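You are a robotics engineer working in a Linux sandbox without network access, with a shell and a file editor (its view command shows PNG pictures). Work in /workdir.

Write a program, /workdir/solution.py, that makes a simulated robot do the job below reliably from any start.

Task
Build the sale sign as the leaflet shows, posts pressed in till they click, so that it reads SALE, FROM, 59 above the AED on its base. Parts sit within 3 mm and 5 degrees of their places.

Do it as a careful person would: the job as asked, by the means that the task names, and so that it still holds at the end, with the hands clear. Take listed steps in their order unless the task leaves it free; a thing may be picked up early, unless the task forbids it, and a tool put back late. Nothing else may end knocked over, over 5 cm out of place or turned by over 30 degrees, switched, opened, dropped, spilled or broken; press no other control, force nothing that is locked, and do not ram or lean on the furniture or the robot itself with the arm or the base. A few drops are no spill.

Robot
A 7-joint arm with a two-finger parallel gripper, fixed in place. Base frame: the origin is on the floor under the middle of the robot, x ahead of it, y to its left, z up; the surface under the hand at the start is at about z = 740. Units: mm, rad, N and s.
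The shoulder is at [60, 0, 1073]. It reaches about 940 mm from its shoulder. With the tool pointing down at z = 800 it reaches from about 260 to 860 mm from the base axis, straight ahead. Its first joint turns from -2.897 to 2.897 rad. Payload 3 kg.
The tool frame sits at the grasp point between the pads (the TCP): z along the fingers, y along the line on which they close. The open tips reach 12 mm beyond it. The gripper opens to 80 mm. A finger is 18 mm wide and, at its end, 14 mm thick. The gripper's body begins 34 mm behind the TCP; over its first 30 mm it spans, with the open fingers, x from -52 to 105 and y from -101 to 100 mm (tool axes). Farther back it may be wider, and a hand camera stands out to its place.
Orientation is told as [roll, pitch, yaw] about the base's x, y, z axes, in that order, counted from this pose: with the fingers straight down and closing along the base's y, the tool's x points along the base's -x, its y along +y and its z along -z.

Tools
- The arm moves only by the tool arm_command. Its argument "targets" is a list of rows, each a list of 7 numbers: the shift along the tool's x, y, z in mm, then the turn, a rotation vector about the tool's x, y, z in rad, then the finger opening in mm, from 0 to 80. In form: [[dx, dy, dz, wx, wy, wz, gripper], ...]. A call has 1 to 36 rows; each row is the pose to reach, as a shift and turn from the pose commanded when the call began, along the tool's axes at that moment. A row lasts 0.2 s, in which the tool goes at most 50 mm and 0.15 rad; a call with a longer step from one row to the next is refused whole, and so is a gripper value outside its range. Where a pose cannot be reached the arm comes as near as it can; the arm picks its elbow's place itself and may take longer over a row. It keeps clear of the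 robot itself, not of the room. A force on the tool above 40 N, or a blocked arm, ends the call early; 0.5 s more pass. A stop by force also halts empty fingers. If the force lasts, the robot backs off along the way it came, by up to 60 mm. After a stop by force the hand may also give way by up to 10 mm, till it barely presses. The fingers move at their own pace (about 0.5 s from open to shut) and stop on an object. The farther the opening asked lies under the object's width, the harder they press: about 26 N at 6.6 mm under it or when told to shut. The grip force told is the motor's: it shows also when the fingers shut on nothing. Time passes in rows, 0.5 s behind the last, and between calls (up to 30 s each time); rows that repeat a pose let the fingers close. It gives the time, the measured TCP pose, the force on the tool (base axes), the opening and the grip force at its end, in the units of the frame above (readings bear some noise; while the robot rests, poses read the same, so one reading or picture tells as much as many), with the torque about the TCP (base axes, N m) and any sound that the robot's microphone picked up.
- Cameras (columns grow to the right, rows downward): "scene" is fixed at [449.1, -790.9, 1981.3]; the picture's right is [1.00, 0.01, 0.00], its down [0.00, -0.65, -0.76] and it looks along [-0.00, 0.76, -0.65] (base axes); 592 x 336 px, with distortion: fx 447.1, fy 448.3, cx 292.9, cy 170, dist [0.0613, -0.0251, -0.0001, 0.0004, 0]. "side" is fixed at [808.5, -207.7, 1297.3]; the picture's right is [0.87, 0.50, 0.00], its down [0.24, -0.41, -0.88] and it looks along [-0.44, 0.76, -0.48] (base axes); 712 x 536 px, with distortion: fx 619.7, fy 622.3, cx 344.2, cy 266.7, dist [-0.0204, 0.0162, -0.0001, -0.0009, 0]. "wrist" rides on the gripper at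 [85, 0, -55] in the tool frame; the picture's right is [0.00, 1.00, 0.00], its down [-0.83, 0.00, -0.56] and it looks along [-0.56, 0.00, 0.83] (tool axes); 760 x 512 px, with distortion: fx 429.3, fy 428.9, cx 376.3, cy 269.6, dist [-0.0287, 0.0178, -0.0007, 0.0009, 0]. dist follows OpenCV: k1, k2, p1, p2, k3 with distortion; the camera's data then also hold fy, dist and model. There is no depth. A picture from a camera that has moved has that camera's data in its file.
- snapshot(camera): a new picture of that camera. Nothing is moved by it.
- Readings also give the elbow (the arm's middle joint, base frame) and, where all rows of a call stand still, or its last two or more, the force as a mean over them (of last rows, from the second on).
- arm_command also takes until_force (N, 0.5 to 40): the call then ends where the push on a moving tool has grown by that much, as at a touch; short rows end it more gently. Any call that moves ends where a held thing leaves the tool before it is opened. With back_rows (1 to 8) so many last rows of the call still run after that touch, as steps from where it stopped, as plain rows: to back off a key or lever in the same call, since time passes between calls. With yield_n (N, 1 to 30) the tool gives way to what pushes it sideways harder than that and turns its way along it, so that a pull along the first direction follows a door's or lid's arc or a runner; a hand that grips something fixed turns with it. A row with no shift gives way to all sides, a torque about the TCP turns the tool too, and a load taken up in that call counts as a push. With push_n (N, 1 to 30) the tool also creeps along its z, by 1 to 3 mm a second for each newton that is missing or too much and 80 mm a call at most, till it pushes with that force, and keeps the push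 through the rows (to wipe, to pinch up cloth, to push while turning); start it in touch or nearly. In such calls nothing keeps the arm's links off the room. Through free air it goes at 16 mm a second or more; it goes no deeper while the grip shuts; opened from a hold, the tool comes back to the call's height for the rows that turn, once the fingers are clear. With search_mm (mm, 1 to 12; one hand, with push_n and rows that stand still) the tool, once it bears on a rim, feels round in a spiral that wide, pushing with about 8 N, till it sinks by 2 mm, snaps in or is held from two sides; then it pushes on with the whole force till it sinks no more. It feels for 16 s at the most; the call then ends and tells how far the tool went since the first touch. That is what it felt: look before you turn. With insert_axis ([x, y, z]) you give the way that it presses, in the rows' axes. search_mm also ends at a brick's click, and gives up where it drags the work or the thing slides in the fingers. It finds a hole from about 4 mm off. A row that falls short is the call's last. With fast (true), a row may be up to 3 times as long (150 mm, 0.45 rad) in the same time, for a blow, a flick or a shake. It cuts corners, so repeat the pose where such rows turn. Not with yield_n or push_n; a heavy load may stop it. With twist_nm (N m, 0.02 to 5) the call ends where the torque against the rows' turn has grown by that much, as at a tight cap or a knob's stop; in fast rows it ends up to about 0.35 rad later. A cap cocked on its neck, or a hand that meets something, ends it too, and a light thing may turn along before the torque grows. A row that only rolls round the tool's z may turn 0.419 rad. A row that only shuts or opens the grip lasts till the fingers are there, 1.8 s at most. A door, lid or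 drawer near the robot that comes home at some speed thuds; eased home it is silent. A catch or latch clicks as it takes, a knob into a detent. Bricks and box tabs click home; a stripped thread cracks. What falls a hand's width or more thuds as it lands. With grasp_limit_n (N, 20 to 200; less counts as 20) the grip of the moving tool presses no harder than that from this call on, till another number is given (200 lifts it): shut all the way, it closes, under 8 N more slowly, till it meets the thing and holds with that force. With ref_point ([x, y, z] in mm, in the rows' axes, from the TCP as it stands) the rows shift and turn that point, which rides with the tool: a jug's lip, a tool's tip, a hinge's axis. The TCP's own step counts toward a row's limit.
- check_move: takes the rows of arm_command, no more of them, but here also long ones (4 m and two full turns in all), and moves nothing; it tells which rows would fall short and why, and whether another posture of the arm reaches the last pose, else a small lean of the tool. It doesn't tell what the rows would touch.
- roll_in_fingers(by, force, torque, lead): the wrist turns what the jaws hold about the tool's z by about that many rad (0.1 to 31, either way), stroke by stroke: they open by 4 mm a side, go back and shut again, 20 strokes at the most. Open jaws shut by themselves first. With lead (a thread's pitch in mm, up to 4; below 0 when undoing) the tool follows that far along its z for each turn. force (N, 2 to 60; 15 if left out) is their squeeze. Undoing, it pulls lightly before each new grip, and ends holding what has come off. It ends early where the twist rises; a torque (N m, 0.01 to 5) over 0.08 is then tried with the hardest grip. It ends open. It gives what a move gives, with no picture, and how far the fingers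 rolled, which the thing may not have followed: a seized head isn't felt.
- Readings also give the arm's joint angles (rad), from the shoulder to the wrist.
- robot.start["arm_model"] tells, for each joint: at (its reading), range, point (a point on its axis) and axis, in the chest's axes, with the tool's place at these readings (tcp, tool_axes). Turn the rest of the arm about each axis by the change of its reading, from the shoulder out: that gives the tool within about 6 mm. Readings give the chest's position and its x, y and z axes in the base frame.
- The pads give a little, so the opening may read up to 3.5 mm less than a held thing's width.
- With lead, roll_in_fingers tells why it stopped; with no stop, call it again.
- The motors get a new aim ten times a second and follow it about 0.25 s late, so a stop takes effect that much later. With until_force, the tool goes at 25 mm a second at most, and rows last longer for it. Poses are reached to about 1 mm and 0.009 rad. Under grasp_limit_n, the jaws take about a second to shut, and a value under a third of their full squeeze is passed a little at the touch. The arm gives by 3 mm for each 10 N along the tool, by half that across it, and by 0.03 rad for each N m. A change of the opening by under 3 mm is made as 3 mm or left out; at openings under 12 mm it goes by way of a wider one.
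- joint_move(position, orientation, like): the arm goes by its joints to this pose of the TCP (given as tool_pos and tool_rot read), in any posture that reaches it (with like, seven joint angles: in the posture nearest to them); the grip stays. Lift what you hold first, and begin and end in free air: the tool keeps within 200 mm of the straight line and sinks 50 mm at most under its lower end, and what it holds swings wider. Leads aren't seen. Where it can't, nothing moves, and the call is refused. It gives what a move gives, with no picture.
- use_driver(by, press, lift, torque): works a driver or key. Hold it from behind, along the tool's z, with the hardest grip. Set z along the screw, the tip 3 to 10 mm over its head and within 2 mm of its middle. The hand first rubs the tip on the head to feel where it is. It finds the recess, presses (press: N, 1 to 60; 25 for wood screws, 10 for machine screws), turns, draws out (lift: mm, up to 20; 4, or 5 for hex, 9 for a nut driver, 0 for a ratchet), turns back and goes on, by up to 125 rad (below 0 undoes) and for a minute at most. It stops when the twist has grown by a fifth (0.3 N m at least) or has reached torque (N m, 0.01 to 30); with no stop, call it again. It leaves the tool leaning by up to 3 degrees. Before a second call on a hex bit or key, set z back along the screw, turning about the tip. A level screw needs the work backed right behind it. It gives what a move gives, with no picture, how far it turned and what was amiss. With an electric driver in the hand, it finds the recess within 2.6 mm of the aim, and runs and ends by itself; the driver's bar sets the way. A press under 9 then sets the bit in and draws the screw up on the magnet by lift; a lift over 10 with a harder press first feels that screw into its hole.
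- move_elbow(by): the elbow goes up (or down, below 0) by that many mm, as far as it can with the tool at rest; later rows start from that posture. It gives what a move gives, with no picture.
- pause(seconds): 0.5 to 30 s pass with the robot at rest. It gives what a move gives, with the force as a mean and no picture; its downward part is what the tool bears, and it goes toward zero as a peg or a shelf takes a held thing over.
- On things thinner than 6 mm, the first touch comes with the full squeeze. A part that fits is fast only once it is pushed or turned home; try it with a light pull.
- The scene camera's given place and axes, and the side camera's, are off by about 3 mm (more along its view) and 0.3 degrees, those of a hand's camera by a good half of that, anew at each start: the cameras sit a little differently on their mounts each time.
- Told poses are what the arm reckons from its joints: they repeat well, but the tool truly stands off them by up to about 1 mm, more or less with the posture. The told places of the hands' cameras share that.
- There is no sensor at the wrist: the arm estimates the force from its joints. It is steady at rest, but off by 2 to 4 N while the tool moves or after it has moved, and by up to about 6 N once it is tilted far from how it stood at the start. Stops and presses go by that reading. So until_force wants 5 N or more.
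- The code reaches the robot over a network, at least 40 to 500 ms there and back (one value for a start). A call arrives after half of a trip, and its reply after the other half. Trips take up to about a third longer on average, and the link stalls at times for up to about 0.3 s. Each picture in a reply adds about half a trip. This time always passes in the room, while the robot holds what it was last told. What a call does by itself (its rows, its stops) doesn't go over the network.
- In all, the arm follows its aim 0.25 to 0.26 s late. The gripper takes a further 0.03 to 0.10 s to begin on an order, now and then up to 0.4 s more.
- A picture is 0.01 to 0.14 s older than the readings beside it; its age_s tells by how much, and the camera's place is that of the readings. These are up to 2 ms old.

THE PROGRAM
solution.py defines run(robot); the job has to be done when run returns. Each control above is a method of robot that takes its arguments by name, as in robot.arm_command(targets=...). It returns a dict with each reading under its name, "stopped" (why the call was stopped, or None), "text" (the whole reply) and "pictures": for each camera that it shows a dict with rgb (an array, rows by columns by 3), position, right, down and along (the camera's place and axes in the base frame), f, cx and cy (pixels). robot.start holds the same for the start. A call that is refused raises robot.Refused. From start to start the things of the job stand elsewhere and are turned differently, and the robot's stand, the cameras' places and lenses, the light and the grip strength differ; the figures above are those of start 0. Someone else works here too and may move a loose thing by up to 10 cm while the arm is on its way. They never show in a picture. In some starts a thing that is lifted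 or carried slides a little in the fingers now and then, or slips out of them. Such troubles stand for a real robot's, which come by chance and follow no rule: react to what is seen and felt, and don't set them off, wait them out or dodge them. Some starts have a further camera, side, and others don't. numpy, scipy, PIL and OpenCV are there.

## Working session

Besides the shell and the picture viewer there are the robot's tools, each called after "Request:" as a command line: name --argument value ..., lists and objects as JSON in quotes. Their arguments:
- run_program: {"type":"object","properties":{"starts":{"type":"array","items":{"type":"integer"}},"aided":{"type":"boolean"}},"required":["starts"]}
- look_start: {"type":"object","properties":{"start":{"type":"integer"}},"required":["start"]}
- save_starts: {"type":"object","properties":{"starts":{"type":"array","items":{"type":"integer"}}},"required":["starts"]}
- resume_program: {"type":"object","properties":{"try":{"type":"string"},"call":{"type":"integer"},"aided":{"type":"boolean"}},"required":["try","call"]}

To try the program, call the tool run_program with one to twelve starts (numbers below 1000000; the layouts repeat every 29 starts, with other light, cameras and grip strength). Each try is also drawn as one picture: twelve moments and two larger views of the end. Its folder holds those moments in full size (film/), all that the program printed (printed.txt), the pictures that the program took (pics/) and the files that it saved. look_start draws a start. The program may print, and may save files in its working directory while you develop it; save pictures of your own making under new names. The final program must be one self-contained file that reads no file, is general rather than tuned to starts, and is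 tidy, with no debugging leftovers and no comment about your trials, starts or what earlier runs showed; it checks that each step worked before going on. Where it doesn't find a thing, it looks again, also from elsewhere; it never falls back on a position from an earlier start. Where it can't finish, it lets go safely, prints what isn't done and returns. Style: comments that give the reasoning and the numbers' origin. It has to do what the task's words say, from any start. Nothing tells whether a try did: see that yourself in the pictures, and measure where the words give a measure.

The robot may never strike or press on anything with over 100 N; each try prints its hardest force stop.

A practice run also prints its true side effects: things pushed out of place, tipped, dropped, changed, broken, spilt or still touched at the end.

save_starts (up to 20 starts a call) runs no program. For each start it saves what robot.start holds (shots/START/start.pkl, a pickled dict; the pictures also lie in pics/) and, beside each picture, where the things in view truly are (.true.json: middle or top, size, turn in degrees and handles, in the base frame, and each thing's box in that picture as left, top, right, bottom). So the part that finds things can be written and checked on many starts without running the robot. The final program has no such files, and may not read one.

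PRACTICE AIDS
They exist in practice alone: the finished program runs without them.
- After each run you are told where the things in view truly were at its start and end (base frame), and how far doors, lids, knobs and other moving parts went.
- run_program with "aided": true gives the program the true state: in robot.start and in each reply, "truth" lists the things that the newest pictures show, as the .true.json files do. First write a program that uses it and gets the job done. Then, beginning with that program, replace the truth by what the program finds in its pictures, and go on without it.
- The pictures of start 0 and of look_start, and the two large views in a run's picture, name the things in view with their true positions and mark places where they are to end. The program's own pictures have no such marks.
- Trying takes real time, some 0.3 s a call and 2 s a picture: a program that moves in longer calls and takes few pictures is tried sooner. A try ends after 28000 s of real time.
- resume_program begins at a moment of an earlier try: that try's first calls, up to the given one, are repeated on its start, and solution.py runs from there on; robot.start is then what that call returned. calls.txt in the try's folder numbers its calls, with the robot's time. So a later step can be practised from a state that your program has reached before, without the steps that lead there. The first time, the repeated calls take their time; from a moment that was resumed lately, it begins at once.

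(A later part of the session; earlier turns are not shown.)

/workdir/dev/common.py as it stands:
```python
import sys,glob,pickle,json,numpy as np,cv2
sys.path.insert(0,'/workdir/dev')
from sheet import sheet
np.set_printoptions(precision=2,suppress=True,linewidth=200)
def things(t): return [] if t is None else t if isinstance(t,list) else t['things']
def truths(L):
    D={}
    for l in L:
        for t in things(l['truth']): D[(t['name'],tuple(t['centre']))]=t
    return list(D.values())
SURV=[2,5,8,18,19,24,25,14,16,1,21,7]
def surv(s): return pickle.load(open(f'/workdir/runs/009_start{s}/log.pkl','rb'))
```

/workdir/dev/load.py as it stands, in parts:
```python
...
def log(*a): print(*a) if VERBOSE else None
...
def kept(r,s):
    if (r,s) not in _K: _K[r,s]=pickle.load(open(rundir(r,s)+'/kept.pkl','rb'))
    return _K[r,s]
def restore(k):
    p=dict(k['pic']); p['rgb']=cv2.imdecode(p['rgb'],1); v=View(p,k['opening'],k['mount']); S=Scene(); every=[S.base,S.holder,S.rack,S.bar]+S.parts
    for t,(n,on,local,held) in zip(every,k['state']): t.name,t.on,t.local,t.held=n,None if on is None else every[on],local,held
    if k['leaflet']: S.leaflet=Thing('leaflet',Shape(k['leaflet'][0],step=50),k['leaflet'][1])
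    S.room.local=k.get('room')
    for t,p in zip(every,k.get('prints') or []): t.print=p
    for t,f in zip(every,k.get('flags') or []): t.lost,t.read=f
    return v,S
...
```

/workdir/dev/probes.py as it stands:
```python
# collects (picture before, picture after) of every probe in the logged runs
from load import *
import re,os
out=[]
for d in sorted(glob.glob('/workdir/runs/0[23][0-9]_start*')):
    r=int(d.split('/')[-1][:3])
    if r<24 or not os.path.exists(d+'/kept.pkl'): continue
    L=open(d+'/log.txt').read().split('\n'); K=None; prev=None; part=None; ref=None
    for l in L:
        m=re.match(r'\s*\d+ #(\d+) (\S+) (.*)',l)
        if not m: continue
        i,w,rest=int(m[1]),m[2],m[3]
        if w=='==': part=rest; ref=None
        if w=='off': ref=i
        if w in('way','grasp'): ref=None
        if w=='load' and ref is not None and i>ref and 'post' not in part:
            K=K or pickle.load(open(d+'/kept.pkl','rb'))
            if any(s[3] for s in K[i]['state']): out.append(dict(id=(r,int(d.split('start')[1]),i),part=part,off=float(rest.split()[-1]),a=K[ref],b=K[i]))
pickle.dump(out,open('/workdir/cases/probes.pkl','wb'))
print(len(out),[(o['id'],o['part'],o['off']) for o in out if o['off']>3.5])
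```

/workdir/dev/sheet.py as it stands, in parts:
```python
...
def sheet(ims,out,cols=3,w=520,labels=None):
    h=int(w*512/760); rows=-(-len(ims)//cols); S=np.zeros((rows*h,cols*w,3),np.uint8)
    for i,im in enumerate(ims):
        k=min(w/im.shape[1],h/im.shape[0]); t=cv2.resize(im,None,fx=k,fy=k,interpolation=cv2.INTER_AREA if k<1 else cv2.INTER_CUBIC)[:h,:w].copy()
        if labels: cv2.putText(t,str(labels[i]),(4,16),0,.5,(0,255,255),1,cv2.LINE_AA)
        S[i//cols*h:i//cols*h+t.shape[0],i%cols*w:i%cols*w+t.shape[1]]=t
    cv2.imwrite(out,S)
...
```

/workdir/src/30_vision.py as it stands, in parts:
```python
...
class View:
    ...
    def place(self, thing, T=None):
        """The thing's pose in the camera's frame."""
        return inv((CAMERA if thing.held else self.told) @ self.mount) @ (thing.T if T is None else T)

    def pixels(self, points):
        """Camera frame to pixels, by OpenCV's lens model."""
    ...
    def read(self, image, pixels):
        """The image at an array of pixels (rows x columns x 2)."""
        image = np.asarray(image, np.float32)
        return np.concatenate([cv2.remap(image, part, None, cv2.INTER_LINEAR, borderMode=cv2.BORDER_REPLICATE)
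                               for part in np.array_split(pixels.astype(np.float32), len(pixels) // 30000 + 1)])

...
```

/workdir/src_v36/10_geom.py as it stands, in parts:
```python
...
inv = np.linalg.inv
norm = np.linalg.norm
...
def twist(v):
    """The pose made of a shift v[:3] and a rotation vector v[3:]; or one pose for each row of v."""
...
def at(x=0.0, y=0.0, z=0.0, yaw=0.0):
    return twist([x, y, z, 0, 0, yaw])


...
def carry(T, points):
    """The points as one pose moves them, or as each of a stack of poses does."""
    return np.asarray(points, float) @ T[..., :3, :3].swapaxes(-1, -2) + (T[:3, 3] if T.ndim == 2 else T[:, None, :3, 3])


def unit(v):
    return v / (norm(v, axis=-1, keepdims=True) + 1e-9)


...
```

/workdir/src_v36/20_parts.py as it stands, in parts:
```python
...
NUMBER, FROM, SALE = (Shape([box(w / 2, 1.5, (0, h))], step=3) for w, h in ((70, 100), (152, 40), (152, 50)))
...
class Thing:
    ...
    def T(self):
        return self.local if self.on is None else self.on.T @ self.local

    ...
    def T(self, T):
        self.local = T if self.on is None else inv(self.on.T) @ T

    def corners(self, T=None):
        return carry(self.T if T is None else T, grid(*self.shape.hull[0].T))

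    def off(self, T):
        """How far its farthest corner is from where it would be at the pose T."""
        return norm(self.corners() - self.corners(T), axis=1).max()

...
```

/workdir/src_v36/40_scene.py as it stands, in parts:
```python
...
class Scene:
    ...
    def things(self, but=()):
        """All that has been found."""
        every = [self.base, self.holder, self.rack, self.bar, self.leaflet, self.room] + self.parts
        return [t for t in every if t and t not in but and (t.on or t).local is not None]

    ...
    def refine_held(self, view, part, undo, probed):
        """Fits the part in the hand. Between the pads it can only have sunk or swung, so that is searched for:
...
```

View /workdir/v/sheet.png

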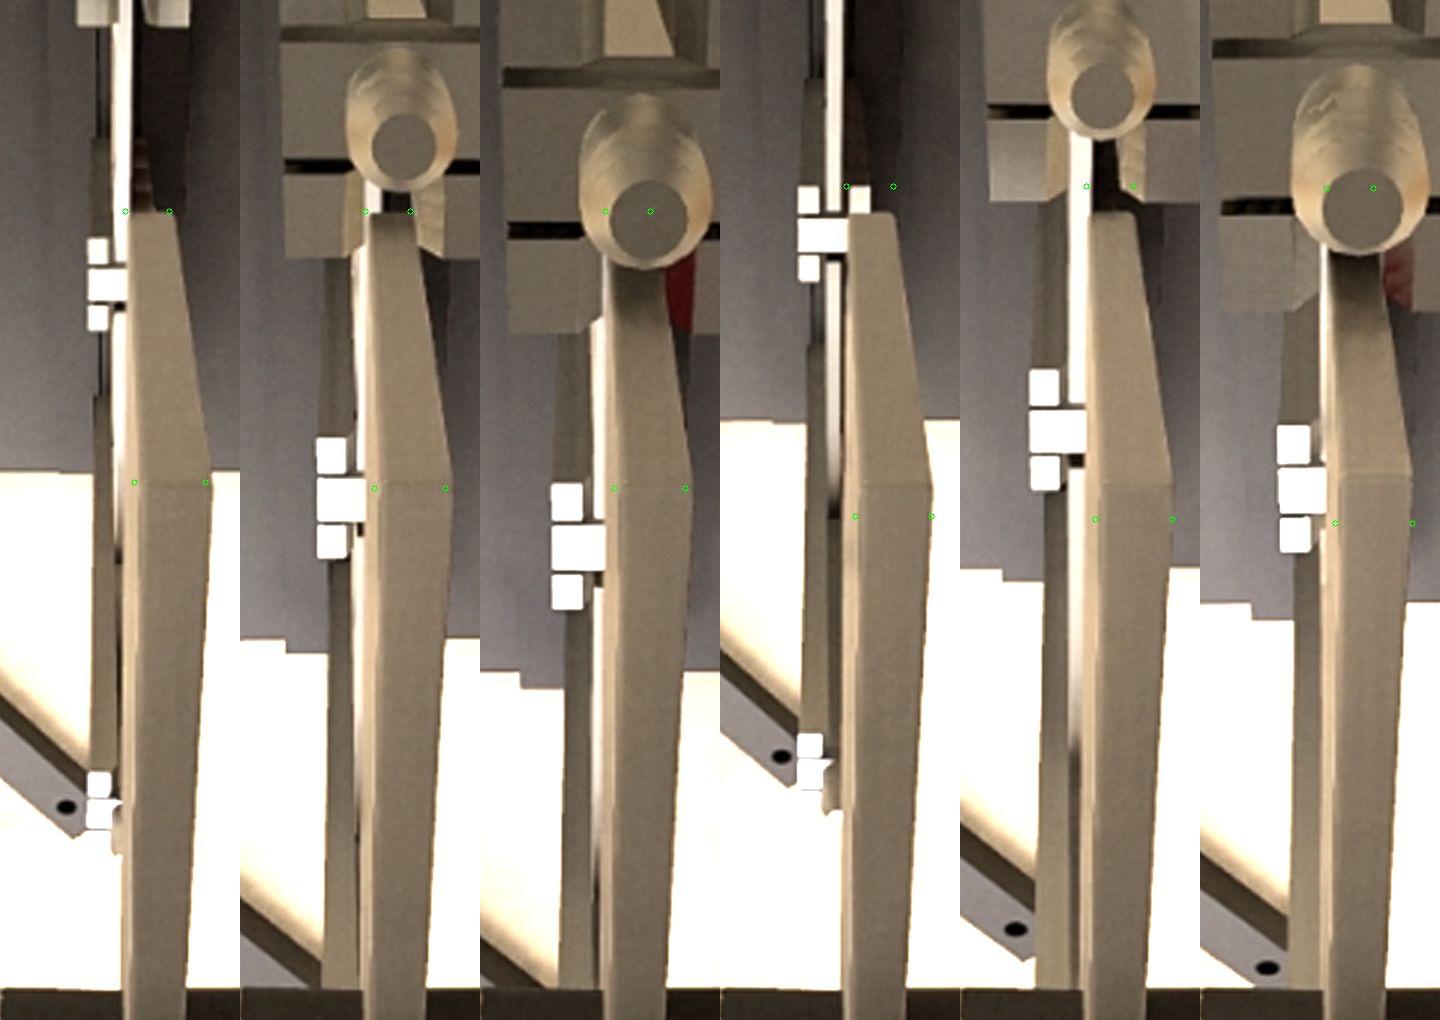

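```bash
cd /workdir/dev && sed -i "s/0\[23\]\[0-9\]_start/0[234][0-9]_start/" probes.py && python probes.py | cut -c1-10 && cat > z2.py <<'EOF'
from load import *
C=[o for o in pickle.load(open('/workdir/cases/probes.pkl','rb')) if o['id'][0]>=36 and o['part']==sys.argv[1]]
ims=[]
for o in C[::2][:12]:
    v,S=restore(o['a']); part=next(t for t in S.things() if t.held); H=part.shape.high; T=v.place(part)
    sgn=np.sign((part.T[:3,0])[0])   # part x towards the camera
    # unrolled: end face (bottom to top), then top face (end to 50 mm in); columns: part y from -3.5 to 3.5
    path=[(sgn*H[0],z) for z in np.arange(H[2]-45,H[2],0.15)]+[(sgn*(H[0]-d),H[2]) for d in np.arange(0,40,0.15)]
    P=np.array([[(x,y,z) for y in np.arange(-3.5,3.5,0.06)] for x,z in path])
    im=v.read(v.lens['rgb'],v.pixels(carry(T,P.reshape(-1,3))).reshape(*P.shape[:2],2)); im=np.clip(im*130/np.median(im[:,45:70]),0,255).astype(np.uint8)[:,:,::-1].copy()
    for y in (-1.5,1.5): im[::12,int((y+3.5)/0.06)]=(0,255,0)
    cv2.putText(im,'%d:%d'%o['id'][1:],(2,12),0,0.4,(0,255,255)); ims.append(np.pad(im,((0,0),(0,4),(0,0))))
cv2.imwrite('/workdir/v/%s.png'%sys.argv[1],np.hstack(ims))
EOF
python z2.py FROM; python z2.py SALE; python - <<'EOF'
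import cv2,numpy as np
a,b=cv2.imread('/workdir/v/FROM.png'),cv2.imread('/workdir/v/SALE.png'); w=min(a.shape[1],b.shape[1]); cv2.imwrite('/workdir/v/sheet.png',np.vstack([a[:,:w],b[:,:w]]))
EOF
```

```text
371 [((25,
```

View /workdir/v/sheet.png

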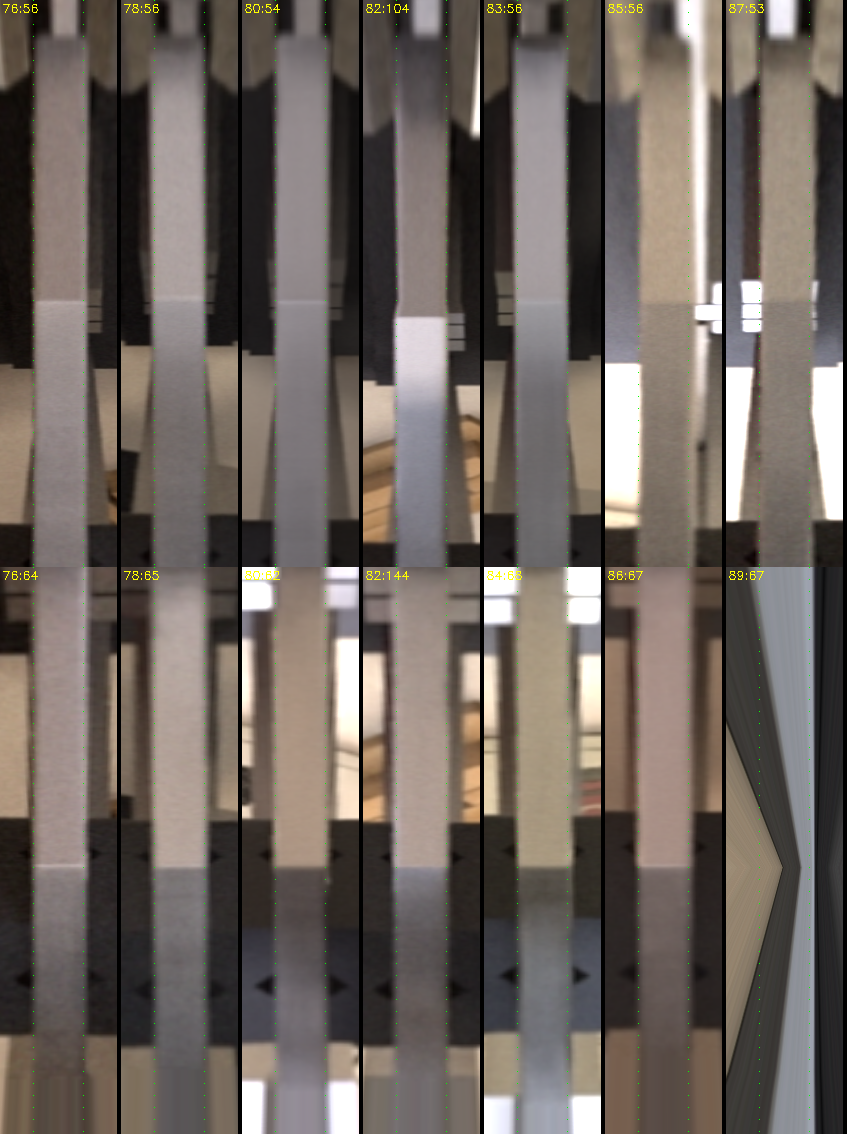

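```bash
cd /workdir/dev && cat mk_h.py t_h4.py mk_p.py; ls -la /tmp/*.pkl ../cases/p*.pkl | head -20
```

```text
# all held pictures, with the grip that was assumed and the truth
from load import *
import re,os
NAMES={'first long post':'long post','second long post':'long post','short post':'short post','5':'five','9':'nine','FROM':'red word','SALE':'white word','top bar':'top bar'}
out=[]
for d in sorted(glob.glob('/workdir/runs/02[2-9]_start*')):
    if not os.path.exists(d+'/kept.pkl'): continue
    r,s=int(d.split('/')[-1][:3]),int(d.split('start')[-1])
    L=open(d+'/log.txt').read().split('\n'); K=pickle.load(open(d+'/kept.pkl','rb')); prev=''; first=None
    for l in L:
        k=l.split()
        m=re.match(r' *(\d+) #(\d+) load ([\d.]+) \[(.*)\] ([\d.]+)',l)
        if m:
            i=int(m[2]); st=[x for x in K[i]['state'] if x[3]]
            if not st: continue
            if first is None: first=st[0][2]
            v=list(map(float,m[4].split())); p=K[i]['pic']
            hand=pose(p['position'],np.array([p['right'],p['down'],p['along']]).T)@inv(CAMERA)
            name=st[0][0]; shape={'5':NUMBER,'9':NUMBER,'FROM':FROM,'SALE':SALE,'top bar':BAR,'short post':SHORT_POST}.get(name,LONG_POST)
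            nom=carry(hand@first,(shape.low+shape.high)/2)
            T=sorted([t for t in K[i]['truth'] or [] if NAMES[name] in t['name']],key=lambda t:norm(t['centre']-nom))[:1]
            err=inv(hand)[:3,:3]@(T[0]['centre']-nom) if T else None
            up=(hand@first)[2,2]
            out.append(dict(r=r,s=s,i=i,name=name,ctx=prev,side=v[1] if shape not in POSTS else 0,old=(v[2],v[4],float(m[5])),grip=first,err=err,tilt=T and (T[0]['tilt'],np.degrees(np.arccos(min(up,1)))),k={a:b for a,b in K[i].items() if a not in('truth','prints')}))
        if len(k)>2 and k[2]=='grasp': first=None
        if len(k)>2 and k[2] not in ('held','load','check','way'): prev=k[2]
    if T and r==22 and s==13: print(T)
print(len(out)); np.random.seed(0)
keep_=[o for o in out if o['old'][2]>4 or o['ctx']=='off' or np.random.rand()<0.5]
print(len(keep_)); pickle.dump(keep_,open('/workdir/cases/held.pk','wb'))
from load import *
import load
H=pickle.load(open('/workdir/cases/held.pk','rb')); G=[]
load.log=lambda *a: G.append(a)
Scene.refine_held.__globals__['log']=lambda *a: G.append(a)
rows=[]
for j,o in enumerate(H):
    v,S=restore(o['k']); part=next(t for t in S.things() if t.held); part.T=at(y=o['side'])@o['grip']; pr=o['ctx']=='off' and probed(o)
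    S.refine_held(v,part,pr); _,sh,d=G[-1]
    lever=norm(part.corners()[:,::2],axis=1).max(); mv=abs(d[1])+abs(d[2])*lever/1e3
    if mv>5 and sh[1]-sh[0]>0.0: rows.append((round(sh[1]-sh[0],2),j,o['r'],o['s'],o['i'],o['name'],o['ctx'],pr,np.round(sh,2),d[1:].round(0),None if o['err'] is None else o['err'][::2].round(0)))
for r in sorted(rows,key=lambda r:r[0]):
    if r[0]<0.16: print(*r)
from load import *
import re
out=[]
for d in sorted(glob.glob('/workdir/runs/029_*')+glob.glob('/workdir/runs/03[134]_*')):
    K=pickle.load(open(d+'/kept.pkl','rb')); part=None; slid=0; first=True; bad=False
    for l in open(d+'/log.txt'):
        if ' == ' in l: part=l.split('== ')[1].strip()
        if 'post' not in (part or ''): continue
        if ' plan ' in l: slid=0; bad=False; taken=None; plain='plan base' in l
        m=re.search(r'FORCED SLIDE (\S+)',l)
        if m: slid=float(m[1])
        if ' down ' in l: bad=True
        m=re.search(r'#(\d+) load (\S+) \[(.*)\] (\S+)',l)
        if m and not bad and plain:
            k=K[int(m[1])]
            if taken is None: taken=[s[2] for s in k['state'] if s[3]][0]
            if not slid and float(m[4])>5: bad=True; continue
            k=dict(k); k['prints']=None; out.append(dict(id=(d[14:],int(m[1])),k=k,taken=taken,slid=slid))
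print(len(out),sum(o['slid']>0 for o in out)); pickle.dump(out,open('/workdir/cases/posts.pkl','wb'))
-rw-r--r-- 1 agent agent  99191141 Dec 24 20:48 ../cases/posts.pkl
-rw-r--r-- 1 agent agent 344047343 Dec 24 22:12 ../cases/probes.pkl
-rw-r--r-- 1 agent agent     27497 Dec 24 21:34 /tmp/Q.pkl
-rw-r--r-- 1 agent agent    212627 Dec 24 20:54 /tmp/R.pkl
-rw-r--r-- 1 agent agent     35544 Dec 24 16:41 /tmp/f_new.pkl
-rw-r--r-- 1 agent agent     35090 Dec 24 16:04 /tmp/f_old.pkl
-rw-r--r-- 1 agent agent      5737 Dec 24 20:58 /tmp/f_post2.pkl
```

```bash
cd /workdir/dev && cat > mk_c.py <<'EOF'
# held cards and bars that had not slipped (first take, went in at once), plus the two known false alarms
from load import *
import re
out=[]; rng=np.random.default_rng(0)
for d in sorted(glob.glob('/workdir/runs/029_*')+glob.glob('/workdir/runs/03[67]_*')):
    r,s=int(d[14:17]),int(d.split('start')[1]); K=pickle.load(open(d+'/kept.pkl','rb')); text=open(d+'/log.txt').read()
    for sec in text.split(' == ')[1:]:
        name=sec.split('\n')[0]
        if 'post' in name: continue
        last={(36,87,'FROM'):53,(37,92,'FROM'):55}.get((r,s,name))
        loads=re.findall(r'#(\d+) load (\S+) \[(.*)\] (\S+)',sec)
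        if not loads or not last and (sec.count(' plan ')!=1 or sec.count(' down ')!=1 or 'TROUBLE' in sec or 'search' in sec or max(float(l[3]) for l in loads)>3): continue
        offs=[int(i) for i in re.findall(r'#(\d+) off ',sec)]; probes=[int(i) for i in re.findall(r'#(\d+) unmoved ',sec)]
        taken=[x[2] for x in K[int(loads[0][0])]['state'] if x[3]][0]; side=float(loads[0][2].split()[1])
        for i in sorted({int(l[0]) for l in loads}|set(probes)):
            if last and i>last: break
            if last or rng.random()<(0.9 if name=='FROM' else 0.4):
                k=dict(K[i]); k['prints']=None; out.append(dict(id=(r,s,i),name=name,k=k,taken=taken,side=side,probed=i>offs[0]))
print(len(out),[(n,sum(o['name']==n for o in out)) for n in ('5','9','FROM','SALE','top bar')]); pickle.dump(out,open('/workdir/cases/cards.pkl','wb'))
EOF
python mk_c.py; cat > t_k.py <<'EOF'
import os; os.environ['OMP_NUM_THREADS']=os.environ['OPENBLAS_NUM_THREADS']='1'
import load
from load import *
import multiprocessing as mp
cv2.setNumThreads(1)
C=pickle.load(open('/workdir/cases/cards.pkl','rb')); G=[]
load.log=lambda *a: G.append(a)
if len(sys.argv)>1: exec(open(sys.argv[1]).read(),load.__dict__)
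def one(n):
    o=C[n]; v,S=restore(o['k']); part=next(t for t in S.things() if t.held); true=at(y=o['side'])@o['taken']; rng=np.random.default_rng(n); res=[]
    lever=norm(part.corners(true),axis=1).max(); down=unit(-v.hand[2,:3]*(1,0,1))
    for slip in (0,1):
        ch=np.eye(4)
        while slip:
            sink=0 if o['probed'] else rng.uniform(3,12); th=rng.uniform(-9,9)/lever if o['probed'] else rng.normal()*0.05
            ch=twist(np.r_[down*sink,0,th,0]); prior=inv(ch)@true; fall=(part.corners(true)-part.corners(prior))@down
            if part.off(prior)>0 and norm(part.corners(true)-part.corners(prior),axis=1).max()>5.5 and (o['probed'] or fall.mean()>sink-1): break
        part.T=inv(ch)@true; S.refine_held(v,part,np.eye(4),o['probed'])
        res.append((norm((part.corners()-part.corners(true))[:,::2],axis=1).max(),G[-1][1][1]-G[-1][1][0]))
    return res
with mp.Pool(2) as P: R=np.array(P.map(one,range(len(C)),8))
for n in ('5','9','FROM','SALE','top bar'):
    for pr in (False,True):
        m=np.array([o['name']==n and o['probed']==pr for o in C]); r=R[m]
        print(n,'probed' if pr else 'carried',m.sum(),'false',(r[:,0,0]>3).sum(),'missed',(r[:,1,0]>3).sum(),'gain p5,p25',np.percentile(r[:,1,1],(5,25)).round(2),'err50',np.median(r[:,0,0]).round(2))
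print('false',[C[i]['id'] for i in np.nonzero(R[:,0,0]>3)[0]],'missed',(R[:,1,0]>3).sum())
pickle.dump(R,open('/tmp/K.pkl','wb'))
EOF
time python t_k.py
```

```text
258 [('5', 42), ('9', 34), ('FROM', 107), ('SALE', 40), ('top bar', 35)]
5 carried 35 false 0 missed 5 gain p5,p25 [0.15 0.24] err50 0.43
5 probed 7 false 0 missed 3 gain p5,p25 [-0.    0.01] err50 0.59
9 carried 24 false 0 missed 4 gain p5,p25 [0.18 0.23] err50 0.55
9 probed 10 false 0 missed 3 gain p5,p25 [-0.01  0.08] err50 0.54
FROM carried 76 false 0 missed 15 gain p5,p25 [-0.01  0.22] err50 0.45
FROM probed 31 false 2 missed 10 gain p5,p25 [-0.01  0.08] err50 0.52
SALE carried 32 false 0 missed 4 gain p5,p25 [0.11 0.22] err50 0.63
SALE probed 8 false 1 missed 7 gain p5,p25 [-0.06 -0.  ] err50 0.23
top bar carried 25 false 0 missed 6 gain p5,p25 [0.25 0.44] err50 0.91
top bar probed 10 false 0 missed 4 gain p5,p25 [-0.04  0.01] err50 0.8
false [(36, 87, 53), (37, 92, 55), (37, 97, 72)] missed 61
real	0m10.635s
user	0m20.516s
sys	0m0.241s
```

```bash
cd /workdir; ls; wc -l src/*.py; cat build.sh; cat dev/t_k.py
```

```text
__pycache__
build.sh
cases
chk.py
chk2.py
dev
lib0.py
pics
runs
shots
solution.py
src
src_v13
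src_v29
src_v30
src_v36
src_wip
start0
v
    19 src/00_head.py
    67 src/10_geom.py
   145 src/20_parts.py
   362 src/30_vision.py
   191 src/35_lost.py
   231 src/40_scene.py
   200 src/50_plan.py
   383 src/60_steps.py
    77 src/70_arm.py
   638 src/80_job.py
  2313 total
#!/bin/bash
cd /workdir
if [ "$1" = final ]; then cat src/*.py | grep -v '#DBG' > solution.py; else cat src/*.py dev/dbg.py $1 > solution.py; fi
python -m py_compile solution.py && wc -l solution.py
import os; os.environ['OMP_NUM_THREADS']=os.environ['OPENBLAS_NUM_THREADS']='1'
import load
from load import *
import multiprocessing as mp
cv2.setNumThreads(1)
C=pickle.load(open('/workdir/cases/cards.pkl','rb')); G=[]
load.log=lambda *a: G.append(a)
if len(sys.argv)>1: exec(open(sys.argv[1]).read(),load.__dict__)
def one(n):
    o=C[n]; v,S=restore(o['k']); part=next(t for t in S.things() if t.held); true=at(y=o['side'])@o['taken']; rng=np.random.default_rng(n); res=[]
    lever=norm(part.corners(true),axis=1).max(); down=unit(-v.hand[2,:3]*(1,0,1))
    for slip in (0,1):
        ch=np.eye(4)
        while slip:
            sink=0 if o['probed'] else rng.uniform(3,12); th=rng.uniform(-9,9)/lever if o['probed'] else rng.normal()*0.05
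            ch=twist(np.r_[down*sink,0,th,0]); prior=inv(ch)@true; fall=(part.corners(true)-part.corners(prior))@down
            if part.off(prior)>0 and norm(part.corners(true)-part.corners(prior),axis=1).max()>5.5 and (o['probed'] or fall.mean()>sink-1): break
        part.T=inv(ch)@true; S.refine_held(v,part,np.eye(4),o['probed'])
        res.append((norm((part.corners()-part.corners(true))[:,::2],axis=1).max(),G[-1][1][1]-G[-1][1][0]))
    return res
with mp.Pool(2) as P: R=np.array(P.map(one,range(len(C)),8))
for n in ('5','9','FROM','SALE','top bar'):
    for pr in (False,True):
        m=np.array([o['name']==n and o['probed']==pr for o in C]); r=R[m]
        print(n,'probed' if pr else 'carried',m.sum(),'false',(r[:,0,0]>3).sum(),'missed',(r[:,1,0]>3).sum(),'gain p5,p25',np.percentile(r[:,1,1],(5,25)).round(2),'err50',np.median(r[:,0,0]).round(2))
print('false',[C[i]['id'] for i in np.nonzero(R[:,0,0]>3)[0]],'missed',(R[:,1,0]>3).sum())
pickle.dump(R,open('/tmp/K.pkl','wb'))
```

```bash
cd /workdir; cat src/40_scene.py
```

```text
# ----------------------------------------------------------------------------
# What is where
# ----------------------------------------------------------------------------

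ON_TABLE = (5, 5, 0, 0, 0, 0.05)        # spreads for a thing that stands flat
SINKING = 28.0                          # how far a part may sink between the pads and still be held
PROBE = 9.0                             # how deep a card or the bar is first tried in its place: well past the chamfers


def on_table_top(x, y):
    """Farther in is the robot's own stand; farther out, nothing could be fetched."""
    return (np.hypot(x, y) > 300) & (np.hypot(x, y) < 1080)


class Scene:
    """The things of the job, as last seen."""

    def __init__(self):
        self.base = Thing("base", BASE, None)
        self.holder = Thing("post holder", HOLDER, None)
        self.rack = Thing("card rack", RACK, None)
        self.bar = Thing("top bar", BAR, None)
        self.posts = [Thing(name, shape, at(x, 0, HOLDER_TOP), self.holder) for name, shape, x in (
            ("first long post", LONG_POST, 0), ("short post", SHORT_POST, -HOLDER_X), ("second long post", LONG_POST, HOLDER_X))]
        self.numbers = [Thing("number card", NUMBER, at(x, SLOTS[2], RACK_FLOOR), self.rack) for x in (-85, 0, 85)]
        self.strips = [Thing(name, shape, at(10, y, RACK_FLOOR), self.rack)
                       for name, shape, y in (("FROM", FROM, SLOTS[0]), ("SALE", SALE, SLOTS[1]))]
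        self.parts = self.posts + self.numbers + self.strips
        self.leaflet = None
        self.room = Thing("room", ROOM, None)

    def things(self, but=()):
        """All that has been found."""
        every = [self.base, self.holder, self.rack, self.bar, self.leaflet, self.room] + self.parts
        return [t for t in every if t and t not in but and (t.on or t).local is not None]

    def fixtures(self):
        """Those that stand on the table by themselves."""
        return [t for t in (self.base, self.holder, self.rack, self.bar) if t.local is not None and not (t.on or t.held)]

    def contents(self, thing):
        return [t for t in self.things() if t.on is thing]

    @contextlib.contextmanager
    def supposing(self):
        """Things may be moved about in thought; afterwards all are back."""
        kept = [(thing, thing.on, thing.local, thing.held) for thing in self.things()]
        try:
            yield
        finally:
            for thing, *state in kept:
                thing.on, thing.local, thing.held = state

    def refine(self, views, thing, reach, step):
        """Fits a thing that stands on the table; gives the share of its edges that were met."""
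        things, turn_step = self.things(), step / thing.shape.high[0]
        changes = flat_changes(reach, step, (reach // step + 1) // 2 * turn_step, turn_step)
        search_edges(views, thing, changes, things, cost=0.002 * norm(changes[:, :2], axis=1), blur=0.6 + 0.3 * step)
        # What is pressed into the base shows its place too; in holder and rack the parts have play.
        group = [thing] + [t for t in self.posts if t.on is thing is self.base]
        share, count = fit_edges(views, group, ON_TABLE, things)
        return share if count > 30 else 0.0

    def review(self, views, but):
        """What falls may knock other things a little aside."""
        for thing in self.fixtures():
            before = thing.T
            if thing is not but and self.refine(views, thing, 12, 2) < 0.45:
                thing.T = before
        for card in self.contents(self.rack):
            before = card.T
            if card is not but and self.refine_part(views, card) < 0.6:
                card.T = before

    def refine_part(self, views, part):
        """Fits a part that is about to be taken; gives the share of its edges that were met."""
        things = self.things()
        if part.on is self.holder:
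            spread = (0.5, 0.5, 0.5, 0.01, 0.01, 0.02)
        elif part.on is self.rack:      # a card may lean, and stand anywhere along its slot
            lean = np.arange(-0.15, 0.151, 0.5 / part.shape.high[2])
            search_edges(views, part, grid([0], (-1, -0.5, 0, 0.5, 1), [0], lean, [0], [0]), things)
            fit_edges(views, [part], (0, 0.7, 0, 0.02, 0, 0.01), things)
            along = grid(np.arange(-6, 6.1, 0.25), [0], [0], [0], [0], [0])
            search_edges(views, part, along, things, cost=0.01 * abs(along[:, 0]))
            spread = (1, 0.7, 0.3, 0.02, 0, 0.01)
        else:       # one picture does not tell heights well, so only where it lies on the table is fitted
            frame = part.lying()[0]
            changes = flat_changes(3, 0.5, 0.02, 0.005)
            search_edges(views, part, frame @ twist(changes) @ inv(frame), things, cost=0.01 * norm(changes, axis=1))
            upright = abs(frame[:3, 2]).round()
            spread = np.r_[1 - upright, 0.01 * upright]
        return fit_edges(views, [part], spread, things, (4, 3, 2))[0]

    def refine_held(self, view, part, undo, probed):
        """Fits the part in the hand. Between the pads it can only have sunk or swung, so that is searched for:
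        downward from how it was taken (undo leads back there); or, if it was just probed into its place, upward.

        Only a post is also fitted across the pads: the camera sees a card edge on, and the bar is too dark.
        """
        start, things = part.T, self.things()
        spread, doubt, bands = (0.7, 0, 0.5, 0, 0.006, 0), 0.1, 1       # doubt: by how much a slip has to fit better to be believed
        if part.shape in POSTS:
            # Its long edges look the same however far it sinks, so little speaks for a slip. Its top comes
            # into view as it sinks, so the depths are searched band by band, each with the edges that show there.
            spread, doubt, bands = (0.7, 0.7, 0.5, 0.012, 0.006, 0.01), 0.04, 8
            fit_edges([view], [part], spread, things, (6, 4, 3, 2))
            part.T = twist(untwist(part.T @ inv(start)) * (0, 1, 0, 1, 0, 1)) @ start
        square, lever, down = part.T, norm(part.corners(), axis=1).max(), unit(-view.hand[2, :3] * (1, 0, 1))
        sinks, swings = grid([0] if probed else np.arange(-0.4, SINKING, 0.4), np.arange(-0.3, 0.3, 0.5 / lever)).T
        changes = twist(np.c_[np.outer(sinks, down), np.outer(swings, (0, 1, 0))])
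        falls = (carry(changes, part.corners()) - part.corners()) @ down
        likely = falls.min(1) > -PROBE - 1 if probed else falls.mean(1) > sinks - 1
        share, _ = fit_edges([view], [part], spread, things, (4, 3, 2, 2))
        found = [(share, share, part.T)]
        for band in np.array_split(np.nonzero(likely)[0], bands):
            sunk_by = at(*down * sinks[band].mean() * (bands > 1))
            part.T = square if probed else sunk_by @ undo @ square
            search_edges([view], part, changes[band] @ inv(sunk_by), things, cost=0.003 * np.hypot(sinks, swings * lever)[band])
            share, _ = fit_edges([view], [part], spread, things, (3, 2, 2))
            found.append((share - doubt, share, part.T))
        log("held", [f[1] for f in found], untwist(max(found[1:], key=lambda f: f[0])[2] @ inv(start))[[0, 2, 4]] * (1, 1, 1e3))  #DBG
        _, share, part.T = max(found, key=lambda f: f[0])
        return share

    def seated(self, view, part):
        """Whether a part is seen at its place in the sign; a card by its print, if that faces the camera.

        A slanted view tells heights to about 3 mm, but a part that is caught on its way down is off by much more.
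        """
        things, place = self.things(), part.T
        with self.supposing():
            if part.shape in CARDS and carry(inv(place), view.told[:3, 3])[1] < -100:
                matches = []
                for height in range(-4, 17, 2):
                    part.T = raised(place, height)
                    matches.append((print_match([view], part, things), height))
                log("seated", part.name, max(matches))  #DBG
                return max(matches)[0] > 0.6 and max(matches)[1] < 5
            middle = at(*part.shape.middle)
            changes = grid([0], [0], np.arange(-2, 14.1, 0.5), [0], np.arange(-7, 7.1, 0.5) / part.shape.size.max(), [0])
            search_edges([view], part, middle @ twist(changes) @ inv(middle), things,
                         cost=0.01 * (abs(changes[:, 2]) + 100 * abs(changes[:, 4])))
            share, _ = fit_edges([view], [part], (0.7, 0.2, 1, 0.003, 0.005, 0.003), things)
            log("seated", part.name, share, part.off(place))  #DBG
            return share > 0.3 and part.off(place) < 5.5

    def lay_flat(self, views, part):
        """A part that seems to lie flat on the table does so exactly."""
        if part.off(part.flat()) < 3.5:
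            part.T = part.flat()
            self.refine_part(views, part)

    def orient(self, views, card):
        """Tells the card's front and top from its print. Where none shows, the side that was seen is its back."""
        poses, matches = card.T @ half_turns(card.shape), print_matches(views, card, self.things())
        card.read = max(matches) > 0.5
        log("orient", matches)  #DBG
        if card.read:
            card.T = poses[np.argmax(matches)]
        else:
            eye = np.mean([view.told[:3, 3] for view in views], 0)
            card.T = max(poses, key=lambda T: np.sign(carry(inv(T), eye)[1]) + T[2, 2] / 2)

    def seat(self, part):
        """Notes if a loose part stands upright in the holder or the rack."""
        carrier = self.holder if part.shape in POSTS else self.rack
        T = part.T
        local = inv(carrier.T) @ T
        if part.shape in POSTS:
            inside = min(norm(local[:3, 3] - (x, 0, HOLDER_TOP)) for x in (-HOLDER_X, 0, HOLDER_X)) < 4
        else:
            inside = abs(local[0, 3]) < RACK.high[0] and min(norm(local[1:3, 3] - (y, RACK_FLOOR)) for y in SLOTS) < 4
        if inside and local[2, 2] > 0.98 and part is not self.bar:
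            part.on, part.local = carrier, local

    def locate(self, views, thing, allowed=on_table_top):
        """Looks for a thing by its colour and size, then by its edges. Tells whether it is found."""
        before, contents = thing.local, [t for t in self.parts if t.on is thing]
        plan = colour_map(views, "black" if thing in (self.base, self.bar) else "wood", 11, self.things(but=[thing] + contents))
        best = (0.0, before)
        for score, T in find_patches(plan, *thing.shape.high[:2], allowed):
            if before is not None:      # it may have been moved, but will not have been turned round
                turns = [np.pi * (abs(yaw_of(inv(before) @ T)) > np.pi / 2)]
            else:
                turns = (0, np.pi) if contents else (0,)
            ways = []
            for turn in turns:
                thing.T = T @ at(yaw=turn)
                share = self.refine(views, thing, 16, 2)
                with self.supposing():
                    standing = [fit_edges(views, [t], (2, 2, 0, 0, 0, 0), self.things())[0] for t in contents[:5]]
                ways.append((share + np.mean(standing or [0]), share, thing.T))
            _, share, T = max(ways, key=lambda way: way[0])
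            best = max(best, (score * share, T), key=lambda b: b[0])
        thing.local = best[1] if best[0] > 0.3 else before
        log("locate", thing.name, best[0])  #DBG
        return best[0] > 0.3

    def face_base(self, views):
        """Turns the base's frame so that the red label with the AED is on its -y side. Tells whether that was seen."""
        label = grid(np.linspace(-70, 40, 23), [-20.2], [19, 23, 27])
        seen = []
        for _ in range(2):
            seen.append(colour_share(views, self.base, label, "red", self.things()))
            self.base.T = self.base.T @ at(yaw=np.pi)
        log("label", seen)  #DBG
        if seen[1][0] > seen[0][0]:
            self.base.T = self.base.T @ at(yaw=np.pi)
        return max(seen)[0] > 0.3 and min(seen)[0] < 0.15

    def read_numbers(self, views):
        """Names the cards by the two upper side strokes: 5 has the left one, 3 the right one, 9 both."""
        names = {(True, False): "5", (False, True): "3", (True, True): "9"}
        for card in self.numbers:
            fit_edges(views, [card], (3, 0.5, 0, 0.02, 0, 0), self.things())
            strokes = []
            for side in (-1, 1):
                rows = [colour_share(views, card, grid(side * np.linspace(6, 26, 21), [-1.6], [z]), "red", self.things())
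                        for z in (60, 63, 66)]
                strokes.append(min(1 - red if count else 0 for red, count in rows))
            log("digit", strokes, card.local[:3, 3])  #DBG
            card.name = names.get(tuple(bool(stroke > 0.15) for stroke in strokes), "unread card")
        for card in self.strips:
            self.refine_part(views, card)
        for card in self.numbers + self.strips:
            card.print = print_of(views, card, self.things())
        log("prints", [(np.isfinite(c.print).mean(), np.nanstd(c.print)) for c in self.numbers + self.strips])  #DBG
        return {"5", "9"} <= {card.name for card in self.numbers} and all(np.isfinite(c.print).mean() > 0.3 for c in self.strips)
```

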